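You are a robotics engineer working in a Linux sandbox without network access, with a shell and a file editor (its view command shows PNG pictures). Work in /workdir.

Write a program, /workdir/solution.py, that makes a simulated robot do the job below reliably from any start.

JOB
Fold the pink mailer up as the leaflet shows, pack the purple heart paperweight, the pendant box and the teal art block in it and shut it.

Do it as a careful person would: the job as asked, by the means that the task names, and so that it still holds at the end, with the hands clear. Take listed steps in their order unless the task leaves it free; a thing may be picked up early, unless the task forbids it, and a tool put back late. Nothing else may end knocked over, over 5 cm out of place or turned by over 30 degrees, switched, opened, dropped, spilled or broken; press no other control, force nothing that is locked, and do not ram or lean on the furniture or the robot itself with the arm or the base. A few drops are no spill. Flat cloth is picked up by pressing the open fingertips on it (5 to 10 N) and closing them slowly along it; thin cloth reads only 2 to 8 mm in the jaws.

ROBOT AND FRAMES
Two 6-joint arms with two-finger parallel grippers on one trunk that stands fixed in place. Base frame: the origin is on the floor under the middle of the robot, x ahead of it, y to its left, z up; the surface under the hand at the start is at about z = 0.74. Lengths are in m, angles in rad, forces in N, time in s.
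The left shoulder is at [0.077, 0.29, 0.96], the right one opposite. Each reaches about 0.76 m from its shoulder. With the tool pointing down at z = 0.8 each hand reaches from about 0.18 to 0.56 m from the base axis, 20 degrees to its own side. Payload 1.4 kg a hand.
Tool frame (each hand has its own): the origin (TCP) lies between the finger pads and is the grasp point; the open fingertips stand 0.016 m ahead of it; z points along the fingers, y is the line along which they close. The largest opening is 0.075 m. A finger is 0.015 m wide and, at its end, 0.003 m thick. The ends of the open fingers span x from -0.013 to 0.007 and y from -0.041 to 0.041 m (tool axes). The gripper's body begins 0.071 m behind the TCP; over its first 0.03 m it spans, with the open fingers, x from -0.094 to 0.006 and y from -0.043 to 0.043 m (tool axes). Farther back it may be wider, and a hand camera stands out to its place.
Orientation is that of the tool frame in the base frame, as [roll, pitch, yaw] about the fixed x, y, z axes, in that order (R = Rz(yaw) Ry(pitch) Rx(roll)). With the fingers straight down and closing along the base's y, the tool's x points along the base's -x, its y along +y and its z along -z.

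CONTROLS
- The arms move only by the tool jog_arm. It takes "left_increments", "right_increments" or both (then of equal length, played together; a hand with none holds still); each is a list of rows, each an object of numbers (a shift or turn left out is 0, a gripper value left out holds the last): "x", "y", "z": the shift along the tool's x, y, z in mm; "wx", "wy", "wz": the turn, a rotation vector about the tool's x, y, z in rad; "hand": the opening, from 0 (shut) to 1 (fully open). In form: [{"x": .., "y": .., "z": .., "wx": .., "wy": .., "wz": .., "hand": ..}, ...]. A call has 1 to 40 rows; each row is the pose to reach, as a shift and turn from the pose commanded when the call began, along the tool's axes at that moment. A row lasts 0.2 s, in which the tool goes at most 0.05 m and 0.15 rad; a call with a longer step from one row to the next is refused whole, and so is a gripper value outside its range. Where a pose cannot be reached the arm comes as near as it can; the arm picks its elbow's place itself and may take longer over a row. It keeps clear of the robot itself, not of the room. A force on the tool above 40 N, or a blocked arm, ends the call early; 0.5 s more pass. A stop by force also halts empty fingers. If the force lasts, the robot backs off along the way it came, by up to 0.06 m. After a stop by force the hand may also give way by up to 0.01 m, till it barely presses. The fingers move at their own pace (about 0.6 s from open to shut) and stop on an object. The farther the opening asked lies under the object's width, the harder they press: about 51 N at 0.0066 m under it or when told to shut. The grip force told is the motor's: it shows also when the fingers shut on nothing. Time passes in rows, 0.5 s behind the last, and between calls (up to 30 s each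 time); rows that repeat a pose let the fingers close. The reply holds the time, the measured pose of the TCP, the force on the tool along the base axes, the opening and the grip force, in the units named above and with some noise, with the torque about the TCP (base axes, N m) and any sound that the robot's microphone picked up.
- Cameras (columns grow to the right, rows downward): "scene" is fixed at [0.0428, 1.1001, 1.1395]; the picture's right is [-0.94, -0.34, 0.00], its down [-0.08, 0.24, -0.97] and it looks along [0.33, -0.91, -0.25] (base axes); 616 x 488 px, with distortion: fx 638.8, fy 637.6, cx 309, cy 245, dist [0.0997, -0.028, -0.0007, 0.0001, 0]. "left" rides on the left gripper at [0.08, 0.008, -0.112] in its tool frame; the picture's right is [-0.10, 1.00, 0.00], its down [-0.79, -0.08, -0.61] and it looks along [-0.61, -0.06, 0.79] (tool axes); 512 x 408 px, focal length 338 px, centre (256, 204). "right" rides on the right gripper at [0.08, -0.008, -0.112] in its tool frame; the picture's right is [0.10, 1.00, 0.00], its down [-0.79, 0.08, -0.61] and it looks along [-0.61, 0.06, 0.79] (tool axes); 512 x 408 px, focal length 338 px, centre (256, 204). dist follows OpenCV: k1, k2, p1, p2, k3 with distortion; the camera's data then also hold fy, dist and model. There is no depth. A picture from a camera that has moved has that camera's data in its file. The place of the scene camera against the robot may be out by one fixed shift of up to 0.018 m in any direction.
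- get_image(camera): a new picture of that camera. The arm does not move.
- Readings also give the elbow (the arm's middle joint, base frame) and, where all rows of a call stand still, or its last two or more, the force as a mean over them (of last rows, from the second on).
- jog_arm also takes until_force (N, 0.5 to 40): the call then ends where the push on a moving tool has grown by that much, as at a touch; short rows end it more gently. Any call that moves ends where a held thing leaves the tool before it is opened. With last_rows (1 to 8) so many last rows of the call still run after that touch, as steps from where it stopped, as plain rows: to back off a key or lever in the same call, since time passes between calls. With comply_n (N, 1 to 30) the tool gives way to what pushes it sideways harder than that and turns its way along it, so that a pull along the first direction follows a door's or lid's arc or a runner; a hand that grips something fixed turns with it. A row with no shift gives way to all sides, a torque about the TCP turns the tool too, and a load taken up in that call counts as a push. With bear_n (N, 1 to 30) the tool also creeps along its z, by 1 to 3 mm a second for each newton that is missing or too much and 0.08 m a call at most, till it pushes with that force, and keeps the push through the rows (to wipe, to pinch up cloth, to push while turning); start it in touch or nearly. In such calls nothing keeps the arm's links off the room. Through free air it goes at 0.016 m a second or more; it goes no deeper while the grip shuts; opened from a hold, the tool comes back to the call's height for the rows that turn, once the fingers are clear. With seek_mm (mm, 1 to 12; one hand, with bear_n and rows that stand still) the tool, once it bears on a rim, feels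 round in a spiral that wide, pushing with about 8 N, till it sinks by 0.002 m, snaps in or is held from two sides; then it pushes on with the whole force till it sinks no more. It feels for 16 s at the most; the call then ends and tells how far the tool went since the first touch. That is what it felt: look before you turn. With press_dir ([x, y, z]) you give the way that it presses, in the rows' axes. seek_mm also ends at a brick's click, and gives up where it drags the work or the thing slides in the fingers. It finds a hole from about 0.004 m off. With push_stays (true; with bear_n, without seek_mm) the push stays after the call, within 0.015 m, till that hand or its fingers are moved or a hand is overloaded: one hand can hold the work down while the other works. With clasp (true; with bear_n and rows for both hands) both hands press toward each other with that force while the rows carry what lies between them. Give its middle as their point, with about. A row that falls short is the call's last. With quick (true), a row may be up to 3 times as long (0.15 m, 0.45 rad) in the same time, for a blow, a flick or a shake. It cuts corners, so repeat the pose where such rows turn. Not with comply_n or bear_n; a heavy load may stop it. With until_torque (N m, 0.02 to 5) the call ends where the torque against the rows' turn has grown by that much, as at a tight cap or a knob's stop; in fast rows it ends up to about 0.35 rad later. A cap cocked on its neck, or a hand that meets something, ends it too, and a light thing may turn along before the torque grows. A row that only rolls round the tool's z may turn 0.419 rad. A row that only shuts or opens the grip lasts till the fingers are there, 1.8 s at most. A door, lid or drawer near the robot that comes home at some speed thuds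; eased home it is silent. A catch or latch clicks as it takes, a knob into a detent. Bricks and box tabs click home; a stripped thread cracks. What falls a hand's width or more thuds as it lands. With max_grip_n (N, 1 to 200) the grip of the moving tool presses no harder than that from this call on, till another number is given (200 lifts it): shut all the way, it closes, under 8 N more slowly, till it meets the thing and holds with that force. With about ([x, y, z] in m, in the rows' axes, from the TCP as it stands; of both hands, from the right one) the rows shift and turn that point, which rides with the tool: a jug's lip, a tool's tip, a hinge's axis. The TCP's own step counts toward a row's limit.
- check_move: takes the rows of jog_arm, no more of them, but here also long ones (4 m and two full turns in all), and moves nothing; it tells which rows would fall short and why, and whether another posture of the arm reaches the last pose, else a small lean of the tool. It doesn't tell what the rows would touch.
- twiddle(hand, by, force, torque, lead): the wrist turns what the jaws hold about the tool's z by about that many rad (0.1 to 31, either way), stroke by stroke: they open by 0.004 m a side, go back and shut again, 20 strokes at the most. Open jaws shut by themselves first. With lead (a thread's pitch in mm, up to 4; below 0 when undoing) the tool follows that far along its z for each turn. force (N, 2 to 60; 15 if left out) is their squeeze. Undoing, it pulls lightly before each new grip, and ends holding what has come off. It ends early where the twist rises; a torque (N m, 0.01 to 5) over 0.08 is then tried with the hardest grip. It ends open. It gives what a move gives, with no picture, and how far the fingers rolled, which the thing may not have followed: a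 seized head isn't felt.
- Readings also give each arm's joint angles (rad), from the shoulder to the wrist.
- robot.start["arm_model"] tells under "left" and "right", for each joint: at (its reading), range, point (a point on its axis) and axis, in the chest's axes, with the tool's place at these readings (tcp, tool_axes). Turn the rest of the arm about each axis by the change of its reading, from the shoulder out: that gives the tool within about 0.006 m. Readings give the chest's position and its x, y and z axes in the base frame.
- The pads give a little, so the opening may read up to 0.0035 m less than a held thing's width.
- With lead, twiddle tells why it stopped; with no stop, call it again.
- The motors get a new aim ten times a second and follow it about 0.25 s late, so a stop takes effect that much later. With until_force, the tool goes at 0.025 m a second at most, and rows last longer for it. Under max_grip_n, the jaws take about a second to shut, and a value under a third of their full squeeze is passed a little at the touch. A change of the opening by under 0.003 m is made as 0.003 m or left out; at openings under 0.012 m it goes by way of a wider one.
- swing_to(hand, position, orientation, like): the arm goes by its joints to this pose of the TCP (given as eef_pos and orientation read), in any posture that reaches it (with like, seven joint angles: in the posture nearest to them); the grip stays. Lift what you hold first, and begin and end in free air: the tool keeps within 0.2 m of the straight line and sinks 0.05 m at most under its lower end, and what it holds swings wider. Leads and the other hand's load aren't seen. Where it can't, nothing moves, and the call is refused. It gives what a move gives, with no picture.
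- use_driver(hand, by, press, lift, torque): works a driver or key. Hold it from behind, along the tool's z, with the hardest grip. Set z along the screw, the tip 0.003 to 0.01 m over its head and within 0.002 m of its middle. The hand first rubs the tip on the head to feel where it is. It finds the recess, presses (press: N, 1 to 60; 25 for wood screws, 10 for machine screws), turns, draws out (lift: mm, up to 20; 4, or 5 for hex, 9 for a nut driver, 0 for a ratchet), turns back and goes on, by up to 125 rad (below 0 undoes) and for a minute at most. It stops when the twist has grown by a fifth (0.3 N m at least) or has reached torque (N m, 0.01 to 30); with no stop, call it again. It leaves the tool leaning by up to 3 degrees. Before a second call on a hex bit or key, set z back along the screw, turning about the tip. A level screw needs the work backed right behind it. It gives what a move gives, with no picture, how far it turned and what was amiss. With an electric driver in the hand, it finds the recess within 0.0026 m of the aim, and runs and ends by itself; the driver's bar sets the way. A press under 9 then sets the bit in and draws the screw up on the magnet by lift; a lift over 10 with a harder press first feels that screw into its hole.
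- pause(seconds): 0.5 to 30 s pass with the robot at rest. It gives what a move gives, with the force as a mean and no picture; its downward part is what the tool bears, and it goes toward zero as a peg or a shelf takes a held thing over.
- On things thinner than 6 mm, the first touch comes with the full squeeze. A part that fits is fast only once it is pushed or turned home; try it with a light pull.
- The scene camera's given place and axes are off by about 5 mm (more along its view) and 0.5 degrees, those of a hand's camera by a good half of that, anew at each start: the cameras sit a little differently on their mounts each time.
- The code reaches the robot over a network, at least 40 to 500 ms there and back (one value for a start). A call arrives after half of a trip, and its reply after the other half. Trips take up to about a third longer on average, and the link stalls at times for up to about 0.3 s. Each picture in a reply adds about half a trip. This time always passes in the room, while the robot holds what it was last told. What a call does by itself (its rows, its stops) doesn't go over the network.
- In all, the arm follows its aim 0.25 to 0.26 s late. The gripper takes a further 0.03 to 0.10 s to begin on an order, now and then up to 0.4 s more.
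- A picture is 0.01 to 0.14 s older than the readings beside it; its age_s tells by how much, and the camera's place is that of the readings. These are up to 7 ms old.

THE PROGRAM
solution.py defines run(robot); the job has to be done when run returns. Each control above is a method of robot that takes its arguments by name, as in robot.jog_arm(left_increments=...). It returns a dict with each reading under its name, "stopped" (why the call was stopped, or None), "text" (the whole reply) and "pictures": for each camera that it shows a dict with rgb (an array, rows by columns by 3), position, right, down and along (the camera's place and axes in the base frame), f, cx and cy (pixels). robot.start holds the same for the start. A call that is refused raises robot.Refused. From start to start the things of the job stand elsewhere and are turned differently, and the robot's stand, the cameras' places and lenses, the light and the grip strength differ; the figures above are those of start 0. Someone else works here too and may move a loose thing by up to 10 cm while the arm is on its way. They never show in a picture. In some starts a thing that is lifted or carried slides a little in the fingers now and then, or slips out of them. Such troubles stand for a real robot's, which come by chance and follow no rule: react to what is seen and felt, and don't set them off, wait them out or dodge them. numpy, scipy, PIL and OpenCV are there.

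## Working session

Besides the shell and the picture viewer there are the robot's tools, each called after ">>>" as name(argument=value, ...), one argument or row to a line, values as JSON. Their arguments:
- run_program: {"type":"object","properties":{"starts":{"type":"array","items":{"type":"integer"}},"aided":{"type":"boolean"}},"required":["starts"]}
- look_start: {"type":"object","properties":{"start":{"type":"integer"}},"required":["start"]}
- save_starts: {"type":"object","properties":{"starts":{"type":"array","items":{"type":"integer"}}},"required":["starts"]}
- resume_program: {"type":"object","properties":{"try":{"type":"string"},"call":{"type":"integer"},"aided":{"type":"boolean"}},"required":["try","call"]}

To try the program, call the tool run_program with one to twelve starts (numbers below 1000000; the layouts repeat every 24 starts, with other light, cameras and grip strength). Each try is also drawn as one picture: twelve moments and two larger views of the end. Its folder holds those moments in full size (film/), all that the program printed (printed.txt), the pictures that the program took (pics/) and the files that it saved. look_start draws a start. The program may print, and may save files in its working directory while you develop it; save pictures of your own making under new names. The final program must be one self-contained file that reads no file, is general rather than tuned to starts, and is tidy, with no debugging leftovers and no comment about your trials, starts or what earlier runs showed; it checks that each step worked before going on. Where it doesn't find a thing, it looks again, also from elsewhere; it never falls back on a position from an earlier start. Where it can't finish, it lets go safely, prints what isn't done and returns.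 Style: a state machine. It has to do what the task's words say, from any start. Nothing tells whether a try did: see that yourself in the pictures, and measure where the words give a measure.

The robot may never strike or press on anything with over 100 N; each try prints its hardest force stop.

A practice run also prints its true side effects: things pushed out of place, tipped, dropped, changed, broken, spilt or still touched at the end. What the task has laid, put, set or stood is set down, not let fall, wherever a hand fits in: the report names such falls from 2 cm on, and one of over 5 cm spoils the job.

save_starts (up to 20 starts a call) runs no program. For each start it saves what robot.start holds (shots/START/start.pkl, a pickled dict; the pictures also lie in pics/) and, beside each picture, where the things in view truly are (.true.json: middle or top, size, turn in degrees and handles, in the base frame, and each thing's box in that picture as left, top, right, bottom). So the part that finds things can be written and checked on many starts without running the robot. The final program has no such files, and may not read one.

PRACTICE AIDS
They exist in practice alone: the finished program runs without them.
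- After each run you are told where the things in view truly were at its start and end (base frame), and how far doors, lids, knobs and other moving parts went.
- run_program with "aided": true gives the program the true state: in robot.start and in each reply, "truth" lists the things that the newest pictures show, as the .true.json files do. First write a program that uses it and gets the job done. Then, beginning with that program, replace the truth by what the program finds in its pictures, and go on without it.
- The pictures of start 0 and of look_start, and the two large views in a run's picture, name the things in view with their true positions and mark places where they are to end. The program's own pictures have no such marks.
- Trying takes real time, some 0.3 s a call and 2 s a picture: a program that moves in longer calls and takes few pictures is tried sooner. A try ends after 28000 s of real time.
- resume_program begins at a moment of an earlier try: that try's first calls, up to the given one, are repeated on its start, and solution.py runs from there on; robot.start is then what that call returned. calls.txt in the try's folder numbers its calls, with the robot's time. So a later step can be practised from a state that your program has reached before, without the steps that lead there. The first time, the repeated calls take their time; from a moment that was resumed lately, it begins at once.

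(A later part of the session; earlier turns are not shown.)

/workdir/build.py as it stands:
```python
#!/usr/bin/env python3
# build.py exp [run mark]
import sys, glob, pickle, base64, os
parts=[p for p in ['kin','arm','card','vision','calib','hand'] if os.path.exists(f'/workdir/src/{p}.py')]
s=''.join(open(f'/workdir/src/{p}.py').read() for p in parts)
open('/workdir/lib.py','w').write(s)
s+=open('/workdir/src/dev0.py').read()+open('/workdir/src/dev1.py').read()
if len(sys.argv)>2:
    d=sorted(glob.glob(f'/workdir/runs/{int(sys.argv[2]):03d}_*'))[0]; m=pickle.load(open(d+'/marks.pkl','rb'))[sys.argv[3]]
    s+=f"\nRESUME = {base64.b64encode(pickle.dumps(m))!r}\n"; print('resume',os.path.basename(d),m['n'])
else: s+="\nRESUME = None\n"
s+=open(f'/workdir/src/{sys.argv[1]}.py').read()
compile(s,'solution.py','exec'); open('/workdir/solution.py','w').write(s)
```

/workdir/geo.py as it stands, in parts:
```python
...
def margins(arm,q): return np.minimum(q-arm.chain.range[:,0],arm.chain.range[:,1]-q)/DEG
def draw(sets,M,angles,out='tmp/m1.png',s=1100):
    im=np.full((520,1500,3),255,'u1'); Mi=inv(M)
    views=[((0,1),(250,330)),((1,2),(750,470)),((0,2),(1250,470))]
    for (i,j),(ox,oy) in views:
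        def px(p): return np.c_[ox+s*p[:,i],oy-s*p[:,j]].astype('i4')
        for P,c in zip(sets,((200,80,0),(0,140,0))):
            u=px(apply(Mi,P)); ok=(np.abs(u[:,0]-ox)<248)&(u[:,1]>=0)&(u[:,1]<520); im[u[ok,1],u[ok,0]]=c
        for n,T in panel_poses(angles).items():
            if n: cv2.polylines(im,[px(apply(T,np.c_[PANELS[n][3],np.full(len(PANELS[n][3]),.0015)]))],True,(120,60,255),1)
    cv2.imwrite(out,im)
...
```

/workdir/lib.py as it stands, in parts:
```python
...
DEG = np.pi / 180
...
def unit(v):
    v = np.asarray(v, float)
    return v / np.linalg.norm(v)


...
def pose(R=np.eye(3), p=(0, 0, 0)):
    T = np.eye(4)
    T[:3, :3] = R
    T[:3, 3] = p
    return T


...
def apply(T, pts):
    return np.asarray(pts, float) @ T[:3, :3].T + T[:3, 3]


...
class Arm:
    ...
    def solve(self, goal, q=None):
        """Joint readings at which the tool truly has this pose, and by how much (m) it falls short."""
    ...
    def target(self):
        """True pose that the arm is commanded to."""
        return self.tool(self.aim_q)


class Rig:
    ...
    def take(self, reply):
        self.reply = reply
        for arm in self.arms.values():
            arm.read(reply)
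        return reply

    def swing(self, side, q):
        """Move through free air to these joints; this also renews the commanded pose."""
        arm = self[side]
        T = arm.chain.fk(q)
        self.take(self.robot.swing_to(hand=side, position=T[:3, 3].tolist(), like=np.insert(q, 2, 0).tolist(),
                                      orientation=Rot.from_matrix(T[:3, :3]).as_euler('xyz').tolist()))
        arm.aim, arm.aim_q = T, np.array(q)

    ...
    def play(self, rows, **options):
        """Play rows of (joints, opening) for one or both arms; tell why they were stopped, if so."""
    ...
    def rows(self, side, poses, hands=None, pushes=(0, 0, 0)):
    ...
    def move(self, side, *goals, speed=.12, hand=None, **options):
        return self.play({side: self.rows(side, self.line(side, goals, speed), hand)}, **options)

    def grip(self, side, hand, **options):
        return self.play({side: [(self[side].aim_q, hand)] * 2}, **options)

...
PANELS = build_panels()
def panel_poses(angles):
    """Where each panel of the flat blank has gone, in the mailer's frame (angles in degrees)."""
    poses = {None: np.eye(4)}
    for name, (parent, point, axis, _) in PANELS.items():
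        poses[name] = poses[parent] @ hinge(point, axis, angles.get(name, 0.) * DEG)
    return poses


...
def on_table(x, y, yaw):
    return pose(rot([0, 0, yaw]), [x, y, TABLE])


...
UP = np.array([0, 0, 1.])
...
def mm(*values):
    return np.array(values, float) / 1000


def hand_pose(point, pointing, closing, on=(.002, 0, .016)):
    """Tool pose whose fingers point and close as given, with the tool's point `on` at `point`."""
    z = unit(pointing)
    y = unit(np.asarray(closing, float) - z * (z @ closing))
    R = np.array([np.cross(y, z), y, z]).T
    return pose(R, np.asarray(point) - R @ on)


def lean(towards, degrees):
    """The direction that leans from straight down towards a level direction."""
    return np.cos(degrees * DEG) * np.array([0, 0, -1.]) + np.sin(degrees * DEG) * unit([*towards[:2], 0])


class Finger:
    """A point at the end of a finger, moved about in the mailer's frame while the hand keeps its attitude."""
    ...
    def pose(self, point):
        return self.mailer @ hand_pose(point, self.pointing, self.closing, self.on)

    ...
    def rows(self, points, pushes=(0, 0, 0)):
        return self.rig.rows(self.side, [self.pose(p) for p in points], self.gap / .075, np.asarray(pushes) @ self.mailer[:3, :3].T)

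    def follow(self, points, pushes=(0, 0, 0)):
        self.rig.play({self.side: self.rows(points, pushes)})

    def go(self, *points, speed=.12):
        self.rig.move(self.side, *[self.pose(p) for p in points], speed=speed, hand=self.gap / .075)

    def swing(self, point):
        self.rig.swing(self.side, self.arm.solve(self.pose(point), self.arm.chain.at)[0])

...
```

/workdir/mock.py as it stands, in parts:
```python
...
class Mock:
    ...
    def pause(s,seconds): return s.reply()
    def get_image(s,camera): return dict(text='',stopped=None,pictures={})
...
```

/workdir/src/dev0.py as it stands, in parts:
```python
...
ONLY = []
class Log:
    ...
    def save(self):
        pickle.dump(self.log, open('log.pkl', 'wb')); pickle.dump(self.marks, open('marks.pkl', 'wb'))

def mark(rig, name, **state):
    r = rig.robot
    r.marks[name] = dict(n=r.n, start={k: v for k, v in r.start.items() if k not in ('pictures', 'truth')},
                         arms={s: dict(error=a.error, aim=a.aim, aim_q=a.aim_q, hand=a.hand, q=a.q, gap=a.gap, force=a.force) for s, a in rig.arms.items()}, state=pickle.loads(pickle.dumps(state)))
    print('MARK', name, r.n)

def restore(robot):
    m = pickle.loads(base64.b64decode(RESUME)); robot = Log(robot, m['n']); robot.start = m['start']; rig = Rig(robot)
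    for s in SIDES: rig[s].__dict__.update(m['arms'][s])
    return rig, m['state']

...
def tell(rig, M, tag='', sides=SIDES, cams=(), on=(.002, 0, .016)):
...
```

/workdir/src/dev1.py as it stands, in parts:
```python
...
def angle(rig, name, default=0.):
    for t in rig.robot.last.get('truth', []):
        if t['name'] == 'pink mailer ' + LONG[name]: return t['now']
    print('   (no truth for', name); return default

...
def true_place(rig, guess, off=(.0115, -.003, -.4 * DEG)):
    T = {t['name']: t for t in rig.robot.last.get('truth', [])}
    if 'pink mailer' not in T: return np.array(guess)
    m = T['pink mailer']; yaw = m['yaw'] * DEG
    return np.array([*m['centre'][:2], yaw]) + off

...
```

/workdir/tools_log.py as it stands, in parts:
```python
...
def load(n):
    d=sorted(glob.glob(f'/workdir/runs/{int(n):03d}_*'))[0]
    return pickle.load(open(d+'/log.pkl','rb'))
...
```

```bash
cd /workdir && cat >> src/dev1.py <<'E'

def press_roll(rig, side, M, N=12, y=-15):
    h = -1 if side == 'left' else 1
    f = Finger(rig, side, M, lean(-h * X, 25), -h * Y, .04); p = mm(h * 85, y, 61)
    f.swing(p + mm(h * 25, 0, 50)); f.go(p + .006 * UP); f.follow([p + .002 * UP, p, p, p], [[0, 0, -N * k] for k in (0, .33, .66, 1)]); tell(rig, M, 'press', [side], [side])
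    def off(): f.follow([p] * 2); f.go(p + mm(h * 5, 0, 15), p + mm(h * 50, 0, 50))
    return off

def on_wing(M, h, w, tilt=55, lid=0, d=26, s=58, out=0):
    t = 'wingR' if h > 0 else 'wingL'
    return M @ panel_poses({'back': 90, 'lid': lid, t: w})[t] @ hand_pose(mm(h * (77 + d), 109.4 + s, 1.5), [-h * np.sin(tilt * DEG), -np.cos(tilt * DEG), 0], h * UP, (.003, 0, .016)) @ pose(p=[0, 0, -out])

def fold_wing(rig, side, M):
    h = -1 if side == 'left' else 1
    rig.swing(side, rig[side].solve(on_wing(M, h, 0, out=.06), rig[side].chain.at)[0]); rig.grip(side, .5)
    rig.move(side, on_wing(M, h, 0), speed=.08); rig.grip(side, 0, max_grip_n=30); tell(rig, M, 'wing pinched', [side], [side])
    rig.play({side: rig.rows(side, [on_wing(M, h, w) for w in np.linspace(0, 115, 16)] + [on_wing(M, h, 115)])}); tell(rig, M, 'wing 115', [side], [side, 'scene'])
    rig.play({side: rig.rows(side, [on_wing(M, h, w) for w in np.linspace(115, 65, 7)])}); rig.grip(side, .3)
    rig.move(side, on_wing(M, h, 65, out=.04)); tell(rig, M, 'wing free', [side], [side])
    gap = .036
    f = Finger(rig, side, M, lean(-h * X, 62), -h * Y, gap, (.003, 0, .016))
    f.go(mm(h * 135, 10, 115), mm(h * 115, 41, 105)); tell(rig, M, 'ready', [side], [side])
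    f.go(mm(h * 75, 41, 105), mm(h * 48, 41, 105), speed=.06); tell(rig, M, 'pushed', [side], [side, 'scene'])
    f.gap = 0; rig.play({side: f.rows([mm(h * 48, y, 105) for y in (43, 45, 47, 47)])}, max_grip_n=12); rig.take(rig.robot.pause(seconds=1)); tell(rig, M, 'squeezed', [side], [side])
    f.gap = gap; f.follow([mm(h * 48, y, 105) for y in (45, 43, 41, 41)]); f.go(mm(h * 125, 41, 110), speed=.08); tell(rig, M, 'free', [side], [side, 'scene'])
E
cat > src/e16.py <<'E'

def run(robot):
    rig, st = restore(robot); place = st['place']; ONLY[:] = 'lid tuck wL wR B'.split()
    try:
        M = on_table(*place); goal = np.array([.40, 0, -90 * DEG]); M2 = on_table(*goal)
        rig.move('right', pose(p=[0, -.1, .02]) @ rig['right'].target())
        def at(M, z=30, x=-85, y=-12): return M @ hand_pose(mm(x, y, z), lean(Y, 27), -X, (.003, 0, .016))
        rig.move('left', at(M), at(M2), speed=.06); rig.grip('left', .4); rig.move('left', at(M2) @ pose(p=[0, 0, -.06]))
        rig.robot.get_image(camera='scene'); place = true_place(rig, goal); M = on_table(*place); print(place * [1000, 1000, 1 / DEG]); mark(rig, 'box', place=place)
        off = press_roll(rig, 'left', M); fold_wing(rig, 'right', M); off()
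        off = press_roll(rig, 'right', M); fold_wing(rig, 'left', M)
        mark(rig, 'wings', place=place)
    finally:
        rig.robot.save()
E
./py build.py e16 41 rolled && ./py mock.py | grep -E '!|Err|Fail'
```

```text
resume 041_start0 370
   ! arms 25 wrist j5
   ! arms 4 j5 wrist
```

```bash
cd /workdir && sed -i 's/lean(-h \* X, 25), -h \* Y, .04)/lean(-h * X, 38), -h * Y, .04)/; s/np.linspace(0, 115, 16)\] + \[on_wing(M, h, 115)\]/np.linspace(0, 108, 16)] + [on_wing(M, h, 108)]/; s/np.linspace(115, 65, 7)/np.linspace(108, 60, 7)/; s/on_wing(M, h, 65, out/on_wing(M, h, 60, out/' src/dev1.py && ./py build.py e16 41 rolled && ./py mock.py | grep -B1 -E '!|Err|Fail'
```

```text
resume 041_start0 370
```

>>> resume_program(
  try="041_start0",
  call=370,
  aided=true,
)

```text
start 0: the program ran to its end; ended at 681 s after 63 calls; force stops 0; side effects: mailer right side is still touched; mailer right roll is still touched; picture: runs/042_start0/film.png
truly, at the start (base frame, m): pink mailer middle [0.405, -0.06, 0.741], turned -68.0 degrees; purple heart paperweight middle [0.484, 0.293, 0.748], turned 101.0 degrees; pink mailer inside top [0.408, -0.058, 0.743], turned -68.0 degrees; pendant box middle [0.691, 0.121, 0.748], turned 87.0 degrees; teal art block middle [0.436, -0.408, 0.748], turned 35.0 degrees; pink mailer front wall middle [0.33, -0.089, 0.741], turned to 0.0 degrees (shut 90.0, open 0.0); pink mailer right front ear middle [0.371, -0.189, 0.741], turned to -0.0 degrees (shut 90.0, open 0.0); pink mailer left inner wall middle [0.337, 0.109, 0.741], turned to -0.0 degrees (shut 90.0, open 0.0); pink mailer left wall top middle [0.349, 0.08, 0.741], turned to -0.0 degrees (shut 90.0, open 0.0); pink mailer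 left outer wall middle [0.361, 0.05, 0.741], turned to -0.0 degrees (shut 90.0, open 0.0); pink mailer left front ear middle [0.291, 0.011, 0.741], turned to -0.0 degrees (shut 90.0, open 0.0); pink mailer right outer wall middle [0.448, -0.169, 0.741], turned to -0.0 degrees (shut 90.0, open 0.0); pink mailer right wall top middle [0.46, -0.199, 0.741], turned to -0.0 degrees (shut 90.0, open 0.0); pink mailer left back ear middle [0.438, 0.069, 0.741], turned to 0.0 degrees (shut 90.0, open 0.0); pink mailer right inner wall middle [0.472, -0.228, 0.741], turned to -0.0 degrees (shut 90.0, open 0.0); pink mailer back wall middle [0.479, -0.03, 0.741], turned to -0.0 degrees (shut 90.0, open 0.0)
truly, at the end (base frame, m): pink mailer middle [0.405, 0.0, 0.742], turned -87.0 degrees; purple heart paperweight middle [0.484, 0.293, 0.748], turned 101.0 degrees; pendant box middle [0.691, 0.121, 0.748], turned 87.0 degrees; teal art block middle [0.436, -0.408, 0.748], turned 35.0 degrees; pink mailer right wall top middle [0.409, -0.086, 0.8], turned to 84.5 degrees (shut 90.0, open 0.0); pink mailer right outer wall middle [0.409, -0.089, 0.771], turned to 89.6 degrees (shut 90.0, open 0.0); pink mailer right front ear middle [0.38, -0.087, 0.769], turned to 89.8 degrees (shut 90.0, open 0.0); pink mailer right inner wall middle [0.409, -0.082, 0.772], turned to 94.7 degrees (shut 90.0, open 0.0); pink mailer left lid wing middle [0.433, 0.075, 0.85], turned to 96.4 degrees (shut 90.0, open 0.0); pink mailer right lid wing middle [0.439, -0.074, 0.85], turned to 96.0 degrees (shut 90.0, open 0.0); pink mailer left wall top middle [0.401, 0.085, 0.8], turned to 92.7 degrees (shut 90.0, open 0.0); pink mailer left back ear middle [0.43, 0.086, 0.769], turned to 89.4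 degrees (shut 90.0, open 0.0); pink mailer left outer wall middle [0.401, 0.088, 0.771], turned to 89.5 degrees (shut 90.0, open 0.0); pink mailer left inner wall middle [0.401, 0.081, 0.771], turned to 86.6 degrees (shut 90.0, open 0.0); pink mailer front wall middle [0.353, -0.003, 0.77], turned to 89.6 degrees (shut 90.0, open 0.0); pink mailer left front ear middle [0.372, 0.083, 0.769], turned to 89.8 degrees (shut 90.0, open 0.0)
truly, parts that move: pink mailer front wall turns from 90 (shut) to 0 (open) degrees: 0 at the start, 0 to 89.6 on the way, 89.6 at the end; pink mailer right front ear turns from 90 (shut) to 0 (open) degrees: -0 at the start, -0 to 90 on the way, 89.8 at the end; pink mailer left inner wall turns from 90 (shut) to 0 (open) degrees: -0 at the start, -0 to 86.6 on the way, 86.6 at the end; pink mailer left wall top turns from 90 (shut) to 0 (open) degrees: -0 at the start, -0 to 94.4 on the way, 92.7 at the end; pink mailer left outer wall turns from 90 (shut) to 0 (open) degrees: -0 at the start, -0 to 90.5 on the way, 89.5 at the end; pink mailer left front ear turns from 90 (shut) to 0 (open) degrees: -0 at the start, -0 to 90.2 on the way, 89.8 at the end; pink mailer right outer wall turns from 90 (shut) to 0 (open) degrees: -0 at the start, -0 to 90.4 on the way, 89.6 at the end; pink mailer right wall top turns from 90 (shut) to 0 (open) degrees: -0 at the start, -0 to 85.9 on the way, 84.5 at the end
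[415.5  -5.  -88.4]
MARK box 375
379 press  l:[-82.5 -15.4  64. ] d[20.2  9.8 19.4] P[ -0.1   0.1 -11.4] g39.9 B=89.3 M=[404, -2, 741],-88,t0
384 wing pinched  r:[101.8  51.3 119.2] d[-0.6 -0.2  1. ] P[ 0.1  0.  -0.2] g2.3  M=[404, -2, 741],-88,t0
387 wing 115  r:[ 67.6  27.8 120.2] d[-1.5  0.5  2. ] P[ 0.4  1.1 -1.4] g2.3 wR=106.5 tuck=-15.8 M=[404, -2, 741],-88,t0
391 wing free  r:[105.8   2.6 141.9] d[-0.2  1.5  0.7] P[ 1.  -1.3  1.3] g22.3 B=88.9 wR=56.5 M=[404, -2, 741],-88,t0
393 ready  r:[115.6  39.7 106.2] d[ 1.  -1.3  0.3] P[-1.4  0.4 -0.9] g36.3 wR=56.5 M=[404, -2, 741],-88,t0
396 pushed  r:[ 50.3  38.3 104.2] d[ 2.8 -2.7 -1.7] P[-2.4  0.9 -1. ] g36.3 wR=132.5 M=[405, -2, 742],-88,t1
399 squeezed  r:[ 49.4  47.8 104.3] d[ 1.9  0.8 -1.6] P[-0.8 -0.2  0. ] g6.3 wR=172.0 tuck=-14.0 M=[405, -2, 742],-88,t1
403 free  r:[126.3  41.1 111. ] d[1.8 0.1 0.2] P[-2.3  0.3 -1.3] g36.3 wR=96.0 M=[405, -3, 741],-88,t0
409 press  r:[ 84.5 -16.1  62.1] d[-18.    8.8  17.4] P[ -0.1   0.1 -10.8] g40.1 wR=98.5 M=[406, -2, 741],-88,t0
414 wing pinched  l:[-102.1   52.6  118.3] d[0.3 1.  0. ] P[-0.1 -0.2  0. ] g2.3 wR=99.2 M=[406, -1, 742],-88,t0
417 wing 115  l:[-71.6  26.8 118.6] d[-2.4 -0.5  0.4] P[ 0.4  0.7 -0.7] g2.3 wL=106.6 wR=97.6 tuck=-15.4 M=[404, -1, 742],-87,t0
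421 wing free  l:[-106.6    4.2  142.4] d[-0.5  3.   1.2] P[-1.2 -2.9  2.6] g22.3 B=89.9 wL=56.4 wR=96.3 M=[405, -1, 742],-87,t0
423 ready  l:[-116.4   40.9  105.1] d[-1.8 -0.1 -0.8] P[ 1.5  0.1 -0.7] g36.3 wL=56.4 wR=96.3 M=[405, -1, 742],-87,t0
426 pushed  l:[-49.1  38.6 106.1] d[-1.6 -2.4  0.2] P[ 2.2  0.7 -1.5] g36.3 wL=133.2 wR=101.6 M=[406, -1, 744],-88,t2
429 squeezed  l:[-47.9  48.5 106. ] d[-0.3  1.5  0.1] P[ 0.5 -0.2 -0.3] g6.1 wL=172.0 wR=105.1 tuck=-13.7 M=[405, 0, 745],-87,t2
433 free  l:[-125.3   40.8  108.6] d[-0.7 -0.2 -2.3] P[-0.2 -0.   1. ] g36.1 wL=96.4 wR=96.0 M=[405, 0, 742],-87,t0
MARK wings 433
```

```bash
cd /workdir && sed -i 's/def press_roll(rig, side, M, N=12, y=-15):/def press_roll(rig, side, M, N=12, y=-15, tilt=55):/; s/lean(-h \* X, 38), -h \* Y, .04)/lean(-h * X, tilt), -h * Y, .04)/' src/dev1.py && cat >> src/dev1.py <<'E'

def on_tuck(la, tu, d=33, off=0., x=0):
    return apply(panel_poses({'back': 90, 'lid': la, 'tuck': tu})['tuck'], mm(x, 208.5 + d, -off))

def tuck_force(la, tu, m1, m2):
    J = np.array([on_tuck(la + 1, tu) - on_tuck(la, tu), on_tuck(la, tu + 1) - on_tuck(la, tu)])[:, 1:] / DEG
    return np.r_[0, np.linalg.solve(J, [m1, m2])]
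E
cat > src/e17.py <<'E'

def run(robot):
    rig, st = restore(robot); place = st['place']; ONLY[:] = 'lid tuck wL wR F'.split()
    try:
        rig.robot.get_image(camera='scene'); M0 = on_table(*place); place = true_place(rig, place); M = on_table(*place)
        f = Finger(rig, 'right', M0, lean(-X, 38), -Y, .04); f.follow([mm(85, -15, 61)] * 2); f.go(mm(95, -15, 80))
        press_roll(rig, 'right', M, 14)
        def P(p, tilt): return M @ hand_pose(p, lean(Y, tilt), -X, (.0035, 0, .016))
        def go(ways, pushes=(0, 0, 0), tag=''):
            rig.play({'left': rig.rows('left', [P(*w) for w in ways], .6, np.asarray(pushes) @ M[:3, :3].T)}); tell(rig, M, tag, ['left'], ['scene'])
        rig.move('left', pose(p=[-.03, .02, .12]) @ rig['left'].target())
        rig.swing('left', rig['left'].solve(P(mm(0, 85, 225), 15), rig['left'].chain.at)[0])
        go([(mm(0, 85, z), 15) for z in (215, 205, 195)], tag='behind')
        go([(on_tuck(la, -8, 36, np.interp(la, [0, 50], [10, 1])), np.interp(la, [0, 90], [15, 25])) for la in np.linspace(0, 80, 14)], tag='down 80')
        way = np.array([(80, -8, 25), (88, 0, 25), (87, 30, 30), (84, 58, 38), (80, 74, 45), (70, 89, 48), (60, 98, 50), (54, 105, 50), (54, 114, 50), (62, 112, 50), (67, 108, 50)], float)
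        for a, b in zip(way[:-1], way[1:]):
            W = np.linspace(a, b, 4)[1:]
            push = [3.5 * unit(on_tuck(la, tu, off=-1) - on_tuck(la, tu)) * np.clip(tu / 30, .3, 1) for la, tu, _ in W]
            go([(on_tuck(la, tu), t) for la, tu, t in W], push, str(b))
        p = on_tuck(67, 108); go([(p + mm(0, -k, k / 2), 50) for k in (0, 8, 20)], tag='off'); mark(rig, 'tucked', place=place)
        def on_lid(la): return apply(panel_poses({'back': 90, 'lid': la})['lid'], mm(0, 195, 0))
        rig.move('left', P(p + mm(0, -20, 50), 40), P(on_lid(58), 25))
        go([(on_lid(la), 25) for la in np.linspace(58, 90, 10)], [0, 0, -4], 'shut')
        go([(on_lid(90), 25)] * 3, [0, 0, -8], 'pressed'); rig.move('left', P(on_lid(90) + .05 * UP, 25)); tell(rig, M, 'free', [], ['scene', 'left'])
        rig.robot.pause(seconds=20); tell(rig, M, 'later', [], ['scene', 'left'])
    finally:
        rig.robot.save()
E
./py build.py e17 42 wings && ./py mock.py | grep -A1 -E '!|Err|Fail'
```

```text
resume 042_start0 433Traceback (most recent call last):
  File "/workdir/mock.py", line 45, in <module>
    G['run'](Mock())
    ~~~~~~~~^^^^^^^^
  File "/workdir/solution.py", line 846, in run
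    go([(mm(0, 85, z), 15) for z in (215, 205, 195)], tag='behind')
    ~~^^^^^^^^^^^^^^^^^^^^^^^^^^^^^^^^^^^^^^^^^^^^^^^^^^^^^^^^^^^^^
  File "/workdir/solution.py", line 843, in go
    rig.play({'left': rig.rows('left', [P(*w) for w in ways], .6, np.asarray(pushes) @ M[:3, :3].T)}); tell(rig, M, tag, ['left'], ['scene'])
                      ~~~~~~~~^^^^^^^^^^^^^^^^^^^^^^^^^^^^^^^^^^^^^^^^^^^^^^^^^^^^^^^^^^^^^^^^^^^^^
  File "/workdir/solution.py", line 263, in rows
    raise Failure(f'the {side} hand cannot reach {np.round(T[:3, 3], 3)} (short by {short:.3f})')
<run_path>.Failure: the left hand cannot reach [ 0.5 -0.   1. ] (short by 0.036)
```

```bash
cd /workdir && cat > src/e17.py <<'E'

def run(robot):
    rig, st = restore(robot); place = st['place']; ONLY[:] = 'lid tuck wL wR F'.split()
    try:
        rig.robot.get_image(camera='scene'); M0 = on_table(*place); place = true_place(rig, place); M = on_table(*place)
        f = Finger(rig, 'right', M0, lean(-X, 38), -Y, .04); f.follow([mm(85, -15, 61)] * 2); f.go(mm(95, -15, 80))
        press_roll(rig, 'right', M, 14)
        def P(p, u):
            z = [np.interp(u, [0, 1, 2], v) for v in ((1, .7, .6), (0, .2, .7), (-.55, -1, -.75))]
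            return M @ hand_pose(p - mm(20, 0, 0), z, Y, (.0035, 0, .016))
        def go(ways, pushes=(0, 0, 0), tag=''):
            rig.play({'left': rig.rows('left', [P(*w) for w in ways], 0., np.asarray(pushes) @ M[:3, :3].T)}); tell(rig, M, tag, ['left'], ['scene'])
        rig.move('left', P(mm(-110, 50, 150), 0), P(mm(-90, 85, 180), 0), P(mm(0, 85, 190), 0), hand=0); tell(rig, M, 'behind', ['left'], ['scene'])
        go([(on_tuck(la, -8, 33, np.interp(la, [0, 60], [15, 1])), np.interp(la, [10, 80], [0, 1])) for la in np.linspace(0, 80, 14)], tag='down 80')
        way = np.array([(80, -8, 1), (88, 0, 1), (87, 30, 1.2), (84, 58, 1.6), (80, 74, 1.9), (70, 89, 2), (60, 98, 2), (54, 105, 2), (54, 114, 2), (62, 112, 2), (67, 108, 2)], float)
        for a, b in zip(way[:-1], way[1:]):
            W = np.linspace(a, b, 4)[1:]
            push = [3.5 * unit(on_tuck(la, tu, off=-1) - on_tuck(la, tu)) * np.clip(tu / 30, .3, 1) for la, tu, _ in W]
            go([(on_tuck(la, tu), t) for la, tu, t in W], push, str(b))
        p = on_tuck(67, 108); go([(p + mm(0, -k, k / 2), 2) for k in (0, 8, 20)], tag='off'); mark(rig, 'tucked', place=place)
        def on_lid(la): return apply(panel_poses({'back': 90, 'lid': la})['lid'], mm(0, 195, 0))
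        rig.move('left', P(p + mm(0, -20, 50), 1.6), P(on_lid(58), 1))
        go([(on_lid(la), 1) for la in np.linspace(58, 90, 10)], [0, 0, -4], 'shut')
        go([(on_lid(90), 1)] * 3, [0, 0, -8], 'pressed'); rig.move('left', P(on_lid(90) + .05 * UP, 1)); tell(rig, M, 'free', [], ['scene', 'left'])
        rig.robot.pause(seconds=20); tell(rig, M, 'later', [], ['scene', 'left'])
    finally:
        rig.robot.save()
E
./py build.py e17 42 wings && ./py mock.py | grep -A1 -E '!|Err|Fail'
```

```text
resume 042_start0 433
```

>>> resume_program(
  try="042_start0",
  call=433,
  aided=true,
)

```text
start 0: the program ran to its end; ended at 745 s after 44 calls; force stops 0; side effects: mailer flap is still touched; mailer right side is still touched; mailer right roll is still touched; picture: runs/043_start0/film.png
truly, at the start (base frame, m): pink mailer middle [0.405, -0.06, 0.741], turned -68.0 degrees; purple heart paperweight middle [0.484, 0.293, 0.748], turned 101.0 degrees; pink mailer inside top [0.408, -0.058, 0.743], turned -68.0 degrees; pendant box middle [0.691, 0.121, 0.748], turned 87.0 degrees; teal art block middle [0.436, -0.408, 0.748], turned 35.0 degrees; pink mailer front wall middle [0.33, -0.089, 0.741], turned to 0.0 degrees (shut 90.0, open 0.0); pink mailer right front ear middle [0.371, -0.189, 0.741], turned to -0.0 degrees (shut 90.0, open 0.0); pink mailer left inner wall middle [0.337, 0.109, 0.741], turned to -0.0 degrees (shut 90.0, open 0.0); pink mailer left wall top middle [0.349, 0.08, 0.741], turned to -0.0 degrees (shut 90.0, open 0.0); pink mailer left outer wall middle [0.361, 0.05, 0.741], turned to -0.0 degrees (shut 90.0, open 0.0); pink mailer left front ear middle [0.291, 0.011, 0.741], turned to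 -0.0 degrees (shut 90.0, open 0.0); pink mailer right outer wall middle [0.448, -0.169, 0.741], turned to -0.0 degrees (shut 90.0, open 0.0); pink mailer right wall top middle [0.46, -0.199, 0.741], turned to -0.0 degrees (shut 90.0, open 0.0); pink mailer left back ear middle [0.438, 0.069, 0.741], turned to 0.0 degrees (shut 90.0, open 0.0); pink mailer right inner wall middle [0.472, -0.228, 0.741], turned to -0.0 degrees (shut 90.0, open 0.0); pink mailer back wall middle [0.479, -0.03, 0.741], turned to -0.0 degrees (shut 90.0, open 0.0)
truly, at the end (base frame, m): pink mailer middle [0.416, 0.003, 0.741], turned -92.0 degrees; purple heart paperweight middle [0.484, 0.293, 0.748], turned 101.0 degrees; pendant box middle [0.691, 0.121, 0.748], turned 87.0 degrees; teal art block middle [0.436, -0.408, 0.748], turned 35.0 degrees; pink mailer right wall top middle [0.413, -0.082, 0.8], turned to 84.5 degrees (shut 90.0, open 0.0); pink mailer right lid wing middle [0.41, -0.072, 0.803], turned to 95.8 degrees (shut 90.0, open 0.0); pink mailer tuck flap middle [0.353, 0.004, 0.85], turned to 12.3 degrees (shut 90.0, open 0.0); pink mailer right outer wall middle [0.413, -0.085, 0.771], turned to 90.4 degrees (shut 90.0, open 0.0); pink mailer right inner wall middle [0.414, -0.078, 0.772], turned to 94.8 degrees (shut 90.0, open 0.0); pink mailer lid middle [0.422, 0.003, 0.822], turned to 63.0 degrees (shut 90.0, open 0.0); pink mailer left lid wing middle [0.414, 0.077, 0.803], turned to 96.3 degrees (shut 90.0, open 0.0); pink mailer front wall middle [0.365, 0.004, 0.77], turned to 90.6 degrees (shut 90.0, open 0.0); pink mailer left wall top middle [0.418, 0.088, 0.799], turned to 92.4 degrees (shut 90.0, open 0.0); pink mailer left outer wall middle [0.418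, 0.091, 0.771], turned to 89.5 degrees (shut 90.0, open 0.0); mailer leaflet middle [0.659, -0.443, 0.873], turned -105.0 degrees
truly, parts that move: pink mailer front wall turns from 90 (shut) to 0 (open) degrees: 0 at the start, 0 to 91.4 on the way, 90.6 at the end; pink mailer right front ear turns from 90 (shut) to 0 (open) degrees: -0 at the start, -0 to 90 on the way, 90 at the end; pink mailer left inner wall turns from 90 (shut) to 0 (open) degrees: -0 at the start, -0 to 86.9 on the way, 86.9 at the end; pink mailer left wall top turns from 90 (shut) to 0 (open) degrees: -0 at the start, -0 to 94.4 on the way, 92.4 at the end; pink mailer left outer wall turns from 90 (shut) to 0 (open) degrees: -0 at the start, -0 to 90.5 on the way, 89.5 at the end; pink mailer left front ear turns from 90 (shut) to 0 (open) degrees: -0 at the start, -0 to 90.2 on the way, 89.8 at the end; pink mailer right outer wall turns from 90 (shut) to 0 (open) degrees: -0 at the start, -0 to 90.4 on the way, 90.4 at the end; pink mailer right wall top turns from 90 (shut) to 0 (open) degrees: -0 at the start, -0 to 84.7 on the way, 84.5 at the end
440 press  r:[ 82.1 -15.9  64.6] d[-26.7   8.9  31.3] P[  0.8   0.1 -12.6] g40.3 F=89.6 wL=96.4 wR=96.0 M=[405, 0, 741],-87,t0
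442 behind  l:[-18.8  83.3 192.7] d[ 0.5 -1.7  1.4] P[ 0.6  0.4 -0.7] g0.4 F=89.6 wL=96.4 wR=96.0 tuck=-15.4 M=[405, 1, 741],-87,t0
444 down 80  l:[-16.4 -72.3  95. ] d[2.4 4.4 5. ] P[ 1.2  0.  -3.4] g0.4 F=89.6 wL=96.4 lid=76.6 wR=95.9 tuck=-5.9 M=[405, 1, 741],-87,t0
446 [88.  0.  1.]  l:[-16.9 -77.3  69.9] d[4.  4.9 5.5] P[ 1.1  0.  -3.8] g0.4 F=89.6 wL=96.4 lid=87.8 wR=95.9 tuck=-6.2 M=[405, 1, 741],-87,t0
448 [87.  30.   1.2]  l:[-17.9 -75.2  55.6] d[6.3 0.8 7. ] P[ 2.7  2.8 -8.5] g0.4 F=90.6 wL=96.4 lid=87.1 wR=95.9 tuck=23.8 M=[405, 1, 741],-87,t0
450 [84.  58.   1.6]  l:[-18.4 -69.7  47.3] d[ 3.9 -6.9  0.8] P[ 3.2  6.3 -8.7] g0.2 F=91.4 wL=96.4 lid=86.4 wR=95.9 tuck=45.5 M=[405, 1, 741],-87,t0
452 [80.  74.   1.9]  l:[-18.8 -66.7  46.1] d[  2.7 -11.2  -5.5] P[ 1.5  6.2 -4.6] g0.2 F=91.3 wL=96.3 lid=86.1 wR=95.9 tuck=48.8 M=[407, 1, 741],-88,t0
454 [70. 89.  2.]  l:[-20.8 -52.3  63.9] d[ 0.4 -4.1 -4. ] P[-0.9 -0.   1.9] g0.6 F=90.8 wL=96.3 lid=85.7 wR=95.9 tuck=24.8 M=[415, 2, 741],-92,t0
456 [60. 98.  2.]  l:[-20.2 -43.1  82.7] d[ 1.1 -1.6 -0.9] P[-0.3  0.2  0.2] g0.6 F=90.8 wL=96.3 lid=78.2 wR=95.9 tuck=21.1 M=[415, 2, 741],-92,t0
458 [ 54. 105.   2.]  l:[-20.3 -33.7  93.2] d[1.  1.4 0.8] P[-1.  -2.1  1.9] g0.4 F=90.8 wL=96.3 lid=73.1 wR=95.9 tuck=19.6 M=[415, 2, 741],-92,t0
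460 [ 54. 114.   2.]  l:[-20.7 -27.7  94.4] d[-0.5  0.8  1.5] P[ 1.1  1.7 -2.2] g0.4 F=90.8 wL=96.3 lid=72.0 wR=95.9 tuck=18.8 M=[415, 2, 741],-92,t0
462 [ 62. 112.   2.]  l:[-19.6 -32.1  82.7] d[-0.2 -0.6  0.9] P[ 1.8  3.5 -3.7] g0.4 F=90.7 wL=96.3 lid=79.0 wR=95.9 tuck=18.8 M=[415, 2, 741],-92,t0
464 [ 67. 108.   2.]  l:[-19.4 -33.4  75.7] d[-0.2  1.1  1.5] P[ 0.9  1.3 -1.6] g0.4 F=90.7 wL=96.3 lid=83.2 wR=95.9 tuck=18.8 M=[415, 2, 741],-92,t0
466 off  l:[-16.5 -61.   79.3] d[2.3 3.1 3. ] P[-1.6 -2.6  2.1] g0.4 F=90.7 wL=96.3 lid=78.7 wR=95.8 tuck=18.8 M=[415, 2, 741],-92,t0
MARK tucked 466
469 shut  l:[-24.3 -35.3  65.1] d[ 2.3  5.  10.8] P[  5.5   2.2 -13.1] g0.4 F=90.6 wL=96.3 lid=88.1 wR=95.8 tuck=9.3 M=[416, 2, 741],-92,t0
471 pressed  l:[-24.  -34.   64.3] d[10.5 12.8 17.1] P[  4.3   1.5 -14.4] g0.2 F=90.9 wL=96.3 lid=88.6 wR=95.8 tuck=5.4 M=[416, 2, 741],-92,t0
474 free  F=90.8 wL=96.3 lid=63.7 wR=95.8 tuck=12.3 M=[416, 2, 741],-92,t0
477 later  F=90.6 wL=96.3 lid=63.0 wR=95.8 tuck=12.3 M=[416, 3, 741],-92,t0
```

```bash
cd /workdir && cat > src/e18.py <<'E'

def run(robot):
    rig, st = restore(robot); place = st['place']; ONLY[:] = 'lid tuck F'.split()
    try:
        M0 = on_table(*place); rig.move('left', pose(p=[-.06, .03, .03]) @ rig['left'].target())
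        f = Finger(rig, 'right', M0, lean(-X, 55), -Y, .04); f.follow([mm(85, -15, 61)] * 2); f.go(mm(95, -15, 80))
        rig.robot.get_image(camera='scene'); place = true_place(rig, place); M = on_table(*place)
        press_roll(rig, 'right', M, 20); tell(rig, M, 'start', [], ['scene']); la, tu = angle(rig, 'lid', 60), angle(rig, 'tuck', 19); mark(rig, 'bent', place=place)
        def P(p, z): return M @ hand_pose(p, z, Y, (.0035, 0, .016))
        def go(points, z, pushes=(0, 0, 0), tag=''):
            rig.play({'left': rig.rows('left', [P(p, z) for p in points], 0., np.asarray(pushes) @ M[:3, :3].T)}); tell(rig, M, tag, ['left'], ['scene'])
        z = [.45, .35, -1]; H = mm(-20, 50, 59.5); tip = on_tuck(la, tu, 53.5, -1.5, -20); way = unit(H - tip); below = mm(0, -8, -18)
        rig.move('left', P(tip + below - .02 * way, z))
        R = np.linalg.norm(H - tip); last = R + .01
        for r in (.135, .12, .105, .088):
            go([H - k * way + below for k in np.linspace(last, r, 5)], z, 3 * way, f'r {r}'); last = r
        go([H - k * way + below for k in np.linspace(last, .15, 6)], z, tag='back'); mark(rig, 'creased', place=place)
        la, tu = angle(rig, 'lid', 45), angle(rig, 'tuck', 60); z = [.6, .7, -.75]
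        rig.move('left', P(on_tuck(la, tu, 30, 25, -20), z))
        way = np.array([(la, tu), (la + 4, 80), (52, 100), (54, 114), (62, 112), (68, 108)], float)
        for a, b in zip(way[:-1], way[1:]):
            W = np.linspace(a, b, 5)[1:]
            push = [3.5 * unit(on_tuck(l, t, off=-1) - on_tuck(l, t)) * np.clip((t - tu) / 30, .3, 1) for l, t in W]
            go([on_tuck(l, t, 30, 0, -20) for l, t in W], z, push, str(b))
        p = on_tuck(68, 108, 30, 0, -20); go([p + mm(0, -k, k / 2) for k in (0, 8, 20)], z, tag='off'); mark(rig, 'tucked', place=place)
        def on_lid(la): return apply(panel_poses({'back': 90, 'lid': la})['lid'], mm(-20, 195, 0))
        rig.move('left', P(p + mm(0, -20, 50), z), P(on_lid(58), [.7, .2, -1])); z = [.7, .2, -1]
        go([on_lid(la) for la in np.linspace(58, 90, 10)], z, [0, 0, -4], 'shut')
        go([on_lid(90)] * 3, z, [0, 0, -8], 'pressed'); rig.move('left', P(on_lid(90) + .05 * UP, z)); tell(rig, M, 'free', [], ['scene', 'left'])
        rig.robot.pause(seconds=20); tell(rig, M, 'later', [], ['scene', 'left'])
    finally:
        rig.robot.save()
E
./py build.py e18 43 tucked && ./py mock.py | grep -A1 -E '!|Err|Fail'
```

```text
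resume 043_start0 466
```

>>> resume_program(
  try="043_start0",
  call=466,
  aided=true,
)

```text
start 0: the program ran to its end; ended at 780 s after 44 calls; force stops 0; side effects: mailer right side is still touched; mailer right roll is still touched; picture: runs/044_start0/film.png
truly, at the start (base frame, m): pink mailer middle [0.405, -0.06, 0.741], turned -68.0 degrees; purple heart paperweight middle [0.484, 0.293, 0.748], turned 101.0 degrees; pink mailer inside top [0.408, -0.058, 0.743], turned -68.0 degrees; pendant box middle [0.691, 0.121, 0.748], turned 87.0 degrees; teal art block middle [0.436, -0.408, 0.748], turned 35.0 degrees; pink mailer front wall middle [0.33, -0.089, 0.741], turned to 0.0 degrees (shut 90.0, open 0.0); pink mailer right front ear middle [0.371, -0.189, 0.741], turned to -0.0 degrees (shut 90.0, open 0.0); pink mailer left inner wall middle [0.337, 0.109, 0.741], turned to -0.0 degrees (shut 90.0, open 0.0); pink mailer left wall top middle [0.349, 0.08, 0.741], turned to -0.0 degrees (shut 90.0, open 0.0); pink mailer left outer wall middle [0.361, 0.05, 0.741], turned to -0.0 degrees (shut 90.0, open 0.0); pink mailer left front ear middle [0.291, 0.011, 0.741], turned to -0.0 degrees (shut 90.0, open 0.0); pink mailer right outer wall middle [0.448, -0.169, 0.741], turned to -0.0 degrees (shut 90.0, open 0.0); pink mailer right wall top middle [0.46, -0.199, 0.741], turned to -0.0 degrees (shut 90.0, open 0.0); pink mailer left back ear middle [0.438, 0.069, 0.741], turned to 0.0 degrees (shut 90.0, open 0.0); pink mailer right inner wall middle [0.472, -0.228, 0.741], turned to -0.0 degrees (shut 90.0, open 0.0); pink mailer back wall middle [0.479, -0.03, 0.741], turned to -0.0 degrees (shut 90.0,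 open 0.0)
truly, at the end (base frame, m): pink mailer middle [0.418, 0.004, 0.742], turned -93.0 degrees; purple heart paperweight middle [0.484, 0.293, 0.748], turned 101.0 degrees; pendant box middle [0.691, 0.121, 0.748], turned 87.0 degrees; teal art block middle [0.436, -0.408, 0.748], turned 35.0 degrees; pink mailer right wall top middle [0.414, -0.08, 0.8], turned to 84.3 degrees (shut 90.0, open 0.0); pink mailer right outer wall middle [0.414, -0.084, 0.771], turned to 90.4 degrees (shut 90.0, open 0.0); pink mailer right inner wall middle [0.414, -0.077, 0.772], turned to 95.0 degrees (shut 90.0, open 0.0); pink mailer lid middle [0.419, 0.004, 0.797], turned to 91.5 degrees (shut 90.0, open 0.0); pink mailer left wall top middle [0.422, 0.089, 0.8], turned to 92.1 degrees (shut 90.0, open 0.0); pink mailer front wall middle [0.366, 0.007, 0.77], turned to 89.3 degrees (shut 90.0, open 0.0); pink mailer tuck flap middle [0.369, 0.007, 0.77], turned to 88.1 degrees (shut 90.0, open 0.0); pink mailer left inner wall middle [0.422, 0.086, 0.771], turned to 87.2 degrees (shut 90.0, open 0.0); pink mailer left outer wall middle [0.422, 0.093, 0.771], turned to 89.5 degrees (shut 90.0, open 0.0); pink mailer back wall middle [0.469, 0.002, 0.771], turned to 91.0 degrees (shut 90.0, open 0.0); mailer leaflet middle [0.659, -0.443, 0.873], turned -105.0 degrees
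truly, parts that move: pink mailer front wall turns from 90 (shut) to 0 (open) degrees: 0 at the start, 0 to 91.4 on the way, 89.3 at the end; pink mailer right front ear turns from 90 (shut) to 0 (open) degrees: -0 at the start, -0 to 90.1 on the way, 90.1 at the end; pink mailer left inner wall turns from 90 (shut) to 0 (open) degrees: -0 at the start, -0 to 87.2 on the way, 87.2 at the end; pink mailer left wall top turns from 90 (shut) to 0 (open) degrees: -0 at the start, -0 to 92.7 on the way, 92.1 at the end; pink mailer left outer wall turns from 90 (shut) to 0 (open) degrees: -0 at the start, -0 to 89.5 on the way, 89.5 at the end; pink mailer left front ear turns from 90 (shut) to 0 (open) degrees: -0 at the start, -0 to 89.8 on the way, 89.8 at the end; pink mailer right outer wall turns from 90 (shut) to 0 (open) degrees: -0 at the start, -0 to 90.4 on the way, 90.4 at the end; pink mailer right wall top turns from 90 (shut) to 0 (open) degrees: -0 at the start, -0 to 84.5 on the way, 84.3 at the end
474 press  r:[ 82.7 -18.8  62.8] d[-38.7  13.2  41.6] P[  1.9   0.3 -16.7] g40.3 F=90.6 lid=51.6 tuck=18.7 M=[416, 3, 741],-92,t0
475 start  F=90.6 lid=51.6 tuck=18.7 M=[416, 3, 741],-92,t0
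MARK bent 475
478 r 0.135  l:[-20.  -76.5 111.3] d[ -1.1 -12.3  -5.1] P[ 0.2  2.8 -1. ] g0.2 F=90.6 lid=52.6 tuck=36.1 M=[416, 3, 741],-92,t0
480 r 0.12  l:[-20.1 -71.9 101.6] d[ -1.3 -20.4  -6.9] P[ 0.   4.8 -2.2] g0.0 F=90.6 lid=52.1 tuck=52.3 M=[416, 3, 741],-92,t0
482 r 0.105  l:[-20.4 -55.3  94.9] d[ -1.5 -16.7  -5.7] P[ 0.2  4.  -2.1] g0.2 F=90.6 lid=44.1 tuck=80.3 M=[417, 3, 741],-92,t0
484 r 0.088  l:[-20.7 -37.3  88. ] d[ -1.8 -13.2  -3.7] P[ 0.7  3.6 -3. ] g0.2 F=90.6 lid=38.8 tuck=103.6 M=[417, 3, 741],-92,t0
486 back  l:[-16.3 -84.1 121.4] d[ 2.3  0.9 -0.5] P[-0.9 -0.8  1.9] g0.4 F=90.6 lid=42.4 tuck=53.6 M=[417, 3, 741],-92,t0
MARK creased 486
489 [46.4 80. ]  l:[-20.4 -49.5 107.8] d[ 3.  -3.7 -0.6] P[ 0.3  2.5 -2.1] g0.4 F=90.6 lid=52.7 tuck=71.5 M=[417, 4, 741],-92,t0
491 [ 52. 100.]  l:[-20.8 -44.7  93.5] d[ 0.9 -8.5 -5.1] P[ 1.9  5.8 -4.5] g0.2 F=90.6 lid=56.6 tuck=92.4 M=[417, 4, 741],-93,t0
493 [ 54. 114.]  l:[-20.9 -38.5  87.7] d[ -1.  -11.4  -9.2] P[ 1.7  5.5 -3.1] g0.2 F=90.6 lid=58.6 tuck=106.6 M=[418, 4, 741],-93,t0
495 [ 62. 112.]  l:[-21.  -39.4  77.9] d[-1.8 -9.2 -8.1] P[ 1.8  4.9 -2.7] g0.4 F=90.6 lid=64.4 tuck=108.8 M=[418, 4, 741],-93,t0
497 [ 68. 108.]  l:[-20.9 -41.1  69.9] d[-2.  -7.9 -7. ] P[ 1.5  4.3 -2.5] g0.4 F=90.6 lid=69.3 tuck=107.8 M=[418, 4, 741],-93,t0
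499 off  l:[-17.2 -63.1  77.2] d[ 1.6  0.9 -0.5] P[-2.9 -4.7  5.7] g0.4 F=90.1 lid=70.7 tuck=101.4 M=[418, 4, 741],-93,t0
MARK tucked 499
502 shut  l:[-24.4 -38.5  59.4] d[1.3 2.1 4.9] P[ 2.3  1.  -5.9] g0.6 F=89.2 lid=91.5 tuck=88.0 M=[418, 4, 741],-93,t0
504 pressed  l:[-24.2 -37.7  59.1] d[ 8.5  9.5 11.5] P[ 1.2  0.4 -7.4] g0.6 F=89.2 lid=91.5 tuck=88.0 M=[418, 4, 741],-93,t0
507 free  F=89.2 lid=91.5 tuck=88.1 M=[418, 4, 741],-93,t0
510 later  F=89.3 lid=91.5 tuck=88.1 M=[418, 4, 742],-93,t0
```

```bash
cd /workdir
cat > tmp/lay.py <<'E'
from lib import *
import json, glob
S=330; tiles=[]
for k in range(24):
    T={}
    for f in glob.glob(f'/workdir/shots/{k}/pics/*.true.json'):
        d=json.load(open(f)); d=d if isinstance(d,list) else d.get('things',d)
        for t in d: T[t['name']]=t
    im=np.full((230,330,3),255,'u1')
    def px(p): p=np.atleast_2d(p); return np.c_[150-p[:,1]*S,280-p[:,0]*S].astype('i4')
    m=T['pink mailer']
    for M,c in ((on_table(.38,0,-90*DEG),(200,200,200)),(on_table(*m['centre'][:2],m['yaw']*DEG),(120,60,255))):
        for P in PANELS.values(): cv2.polylines(im,[px(apply(M,np.c_[P[3],np.zeros(len(P[3]))]))],True,c,1)
    for n,t in T.items():
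        if n.startswith('pink mailer') or 'size' not in t: continue
        c={'purple heart paperweight':(160,0,130),'pendant box':(0,0,0),'teal art block':(150,150,0)}.get(n,(0,160,0))
        b=np.array([[1,1,0],[1,-1,0],[-1,-1,0],[-1,1,0]])*np.array(t['size'])/2
        cv2.polylines(im,[px(apply(on_table(*t['centre'][:2],t['yaw']*DEG),b))],True,c,2 if c!=(0,160,0) else 1)
    cv2.putText(im,str(k),(4,16),0,.5,(0,0,0)); cv2.rectangle(im,(0,0),(329,229),(0,0,0)); tiles.append(im)
    print(k,[(n[:5],np.round(np.array(T[n]['centre'][:2]),2).tolist()) for n in ('pink mailer','purple heart paperweight','pendant box','teal art block') if n in T],m['yaw'])
cv2.imwrite('tmp/m1.png',np.vstack([np.hstack(tiles[i*5:i*5+5]+[np.full((230,330,3),255,'u1')]*(5-len(tiles[i*5:i*5+5]))) for i in range(5)]))
print({n:t.get('size') for n,t in T.items() if not n.startswith('pink mailer ')})
E
./py tmp/lay.py
```

```text
0 [('pink ', [0.4, -0.06]), ('purpl', [0.48, 0.29]), ('penda', [0.69, 0.12]), ('teal ', [0.44, -0.41])] -68.0
1 [('pink ', [0.47, -0.02]), ('purpl', [0.37, 0.23]), ('penda', [0.62, 0.16]), ('teal ', [0.36, -0.28])] -97.0
2 [('pink ', [0.33, -0.01]), ('purpl', [0.4, 0.27]), ('penda', [0.57, 0.1]), ('teal ', [0.36, -0.29])] -105.0
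3 [('pink ', [0.36, 0.04]), ('purpl', [0.34, 0.29]), ('penda', [0.49, 0.29]), ('teal ', [0.43, -0.19])] -92.0
4 [('pink ', [0.38, -0.06]), ('purpl', [0.48, 0.2]), ('penda', [0.63, 0.2]), ('teal ', [0.35, -0.32])] -97.0
5 [('pink ', [0.28, 0.03]), ('purpl', [0.25, 0.29]), ('penda', [0.53, 0.16]), ('teal ', [0.4, -0.3])] -96.0
6 [('pink ', [0.46, -0.01]), ('purpl', [0.54, 0.26]), ('penda', [0.59, 0.19]), ('teal ', [0.39, -0.34])] -82.0
7 [('pink ', [0.34, -0.09]), ('purpl', [0.32, 0.24]), ('penda', [0.51, 0.23]), ('teal ', [0.31, -0.3])] -71.0
8 [('pink ', [0.47, -0.09]), ('purpl', [0.43, 0.24]), ('penda', [0.68, 0.12]), ('teal ', [0.35, -0.34])] -69.0
9 [('pink ', [0.48, -0.05]), ('purpl', [0.38, 0.25]), ('penda', [0.61, 0.2]), ('teal ', [0.35, -0.26])] -79.0
10 [('pink ', [0.4, 0.03]), ('purpl', [0.35, 0.28]), ('penda', [0.57, 0.26]), ('teal ', [0.35, -0.35])] -100.0
11 [('pink ', [0.42, 0.03]), ('purpl', [0.61, 0.15]), ('penda', [0.4, 0.26]), ('teal ', [0.41, -0.31])] -115.0
12 [('pink ', [0.41, -0.05]), ('purpl', [0.34, 0.13]), ('penda', [0.61, 0.16]), ('teal ', [0.39, -0.35])] -93.0
13 [('pink ', [0.36, -0.12]), ('purpl', [0.36, 0.19]), ('penda', [0.71, 0.13]), ('teal ', [0.35, -0.42])] -74.0
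14 [('pink ', [0.47, 0.01]), ('purpl', [0.43, 0.23]), ('penda', [0.68, 0.11]), ('teal ', [0.47, -0.48])] 123.0
15 [('pink ', [0.41, -0.05]), ('purpl', [0.58, 0.2]), ('penda', [0.48, 0.23]), ('teal ', [0.5, -0.33])] -73.0
16 [('pink ', [0.48, -0.12]), ('purpl', [0.31, 0.2]), ('penda', [0.62, 0.1]), ('teal ', [0.39, -0.35])] -84.0
17 [('pink ', [0.48, -0.02]), ('purpl', [0.34, 0.23]), ('penda', [0.49, 0.25]), ('teal ', [0.33, -0.24])] -67.0
18 [('pink ', [0.42, -0.03]), ('purpl', [0.47, 0.28]), ('penda', [0.6, 0.21]), ('teal ', [0.45, -0.34])] -69.0
19 [('pink ', [0.36, -0.11]), ('purpl', [0.51, 0.23]), ('penda', [0.37, 0.14]), ('teal ', [0.38, -0.37])] -57.0
20 [('pink ', [0.44, -0.06]), ('purpl', [0.71, 0.21]), ('penda', [0.5, 0.21]), ('teal ', [0.48, -0.4])] -71.0
21 [('pink ', [0.42, -0.1]), ('purpl', [0.33, 0.22]), ('penda', [0.5, 0.12]), ('teal ', [0.42, -0.44])] -85.0
22 [('pink ', [0.41, 0.01]), ('purpl', [0.48, 0.34]), ('penda', [0.47, 0.24]), ('teal ', [0.46, -0.33])] -71.0
23 [('pink ', [0.4, -0.12]), ('purpl', [0.42, 0.2]), ('penda', [0.55, 0.04]), ('teal ', [0.43, -0.37])] -106.0
{'pink mailer': [0.176, 0.103, 0.003], 'purple heart paperweight': [0.055, 0.05, 0.016], 'pendant box': [0.045, 0.055, 0.016], 'teal art block': [0.045, 0.045, 0.016]}
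```

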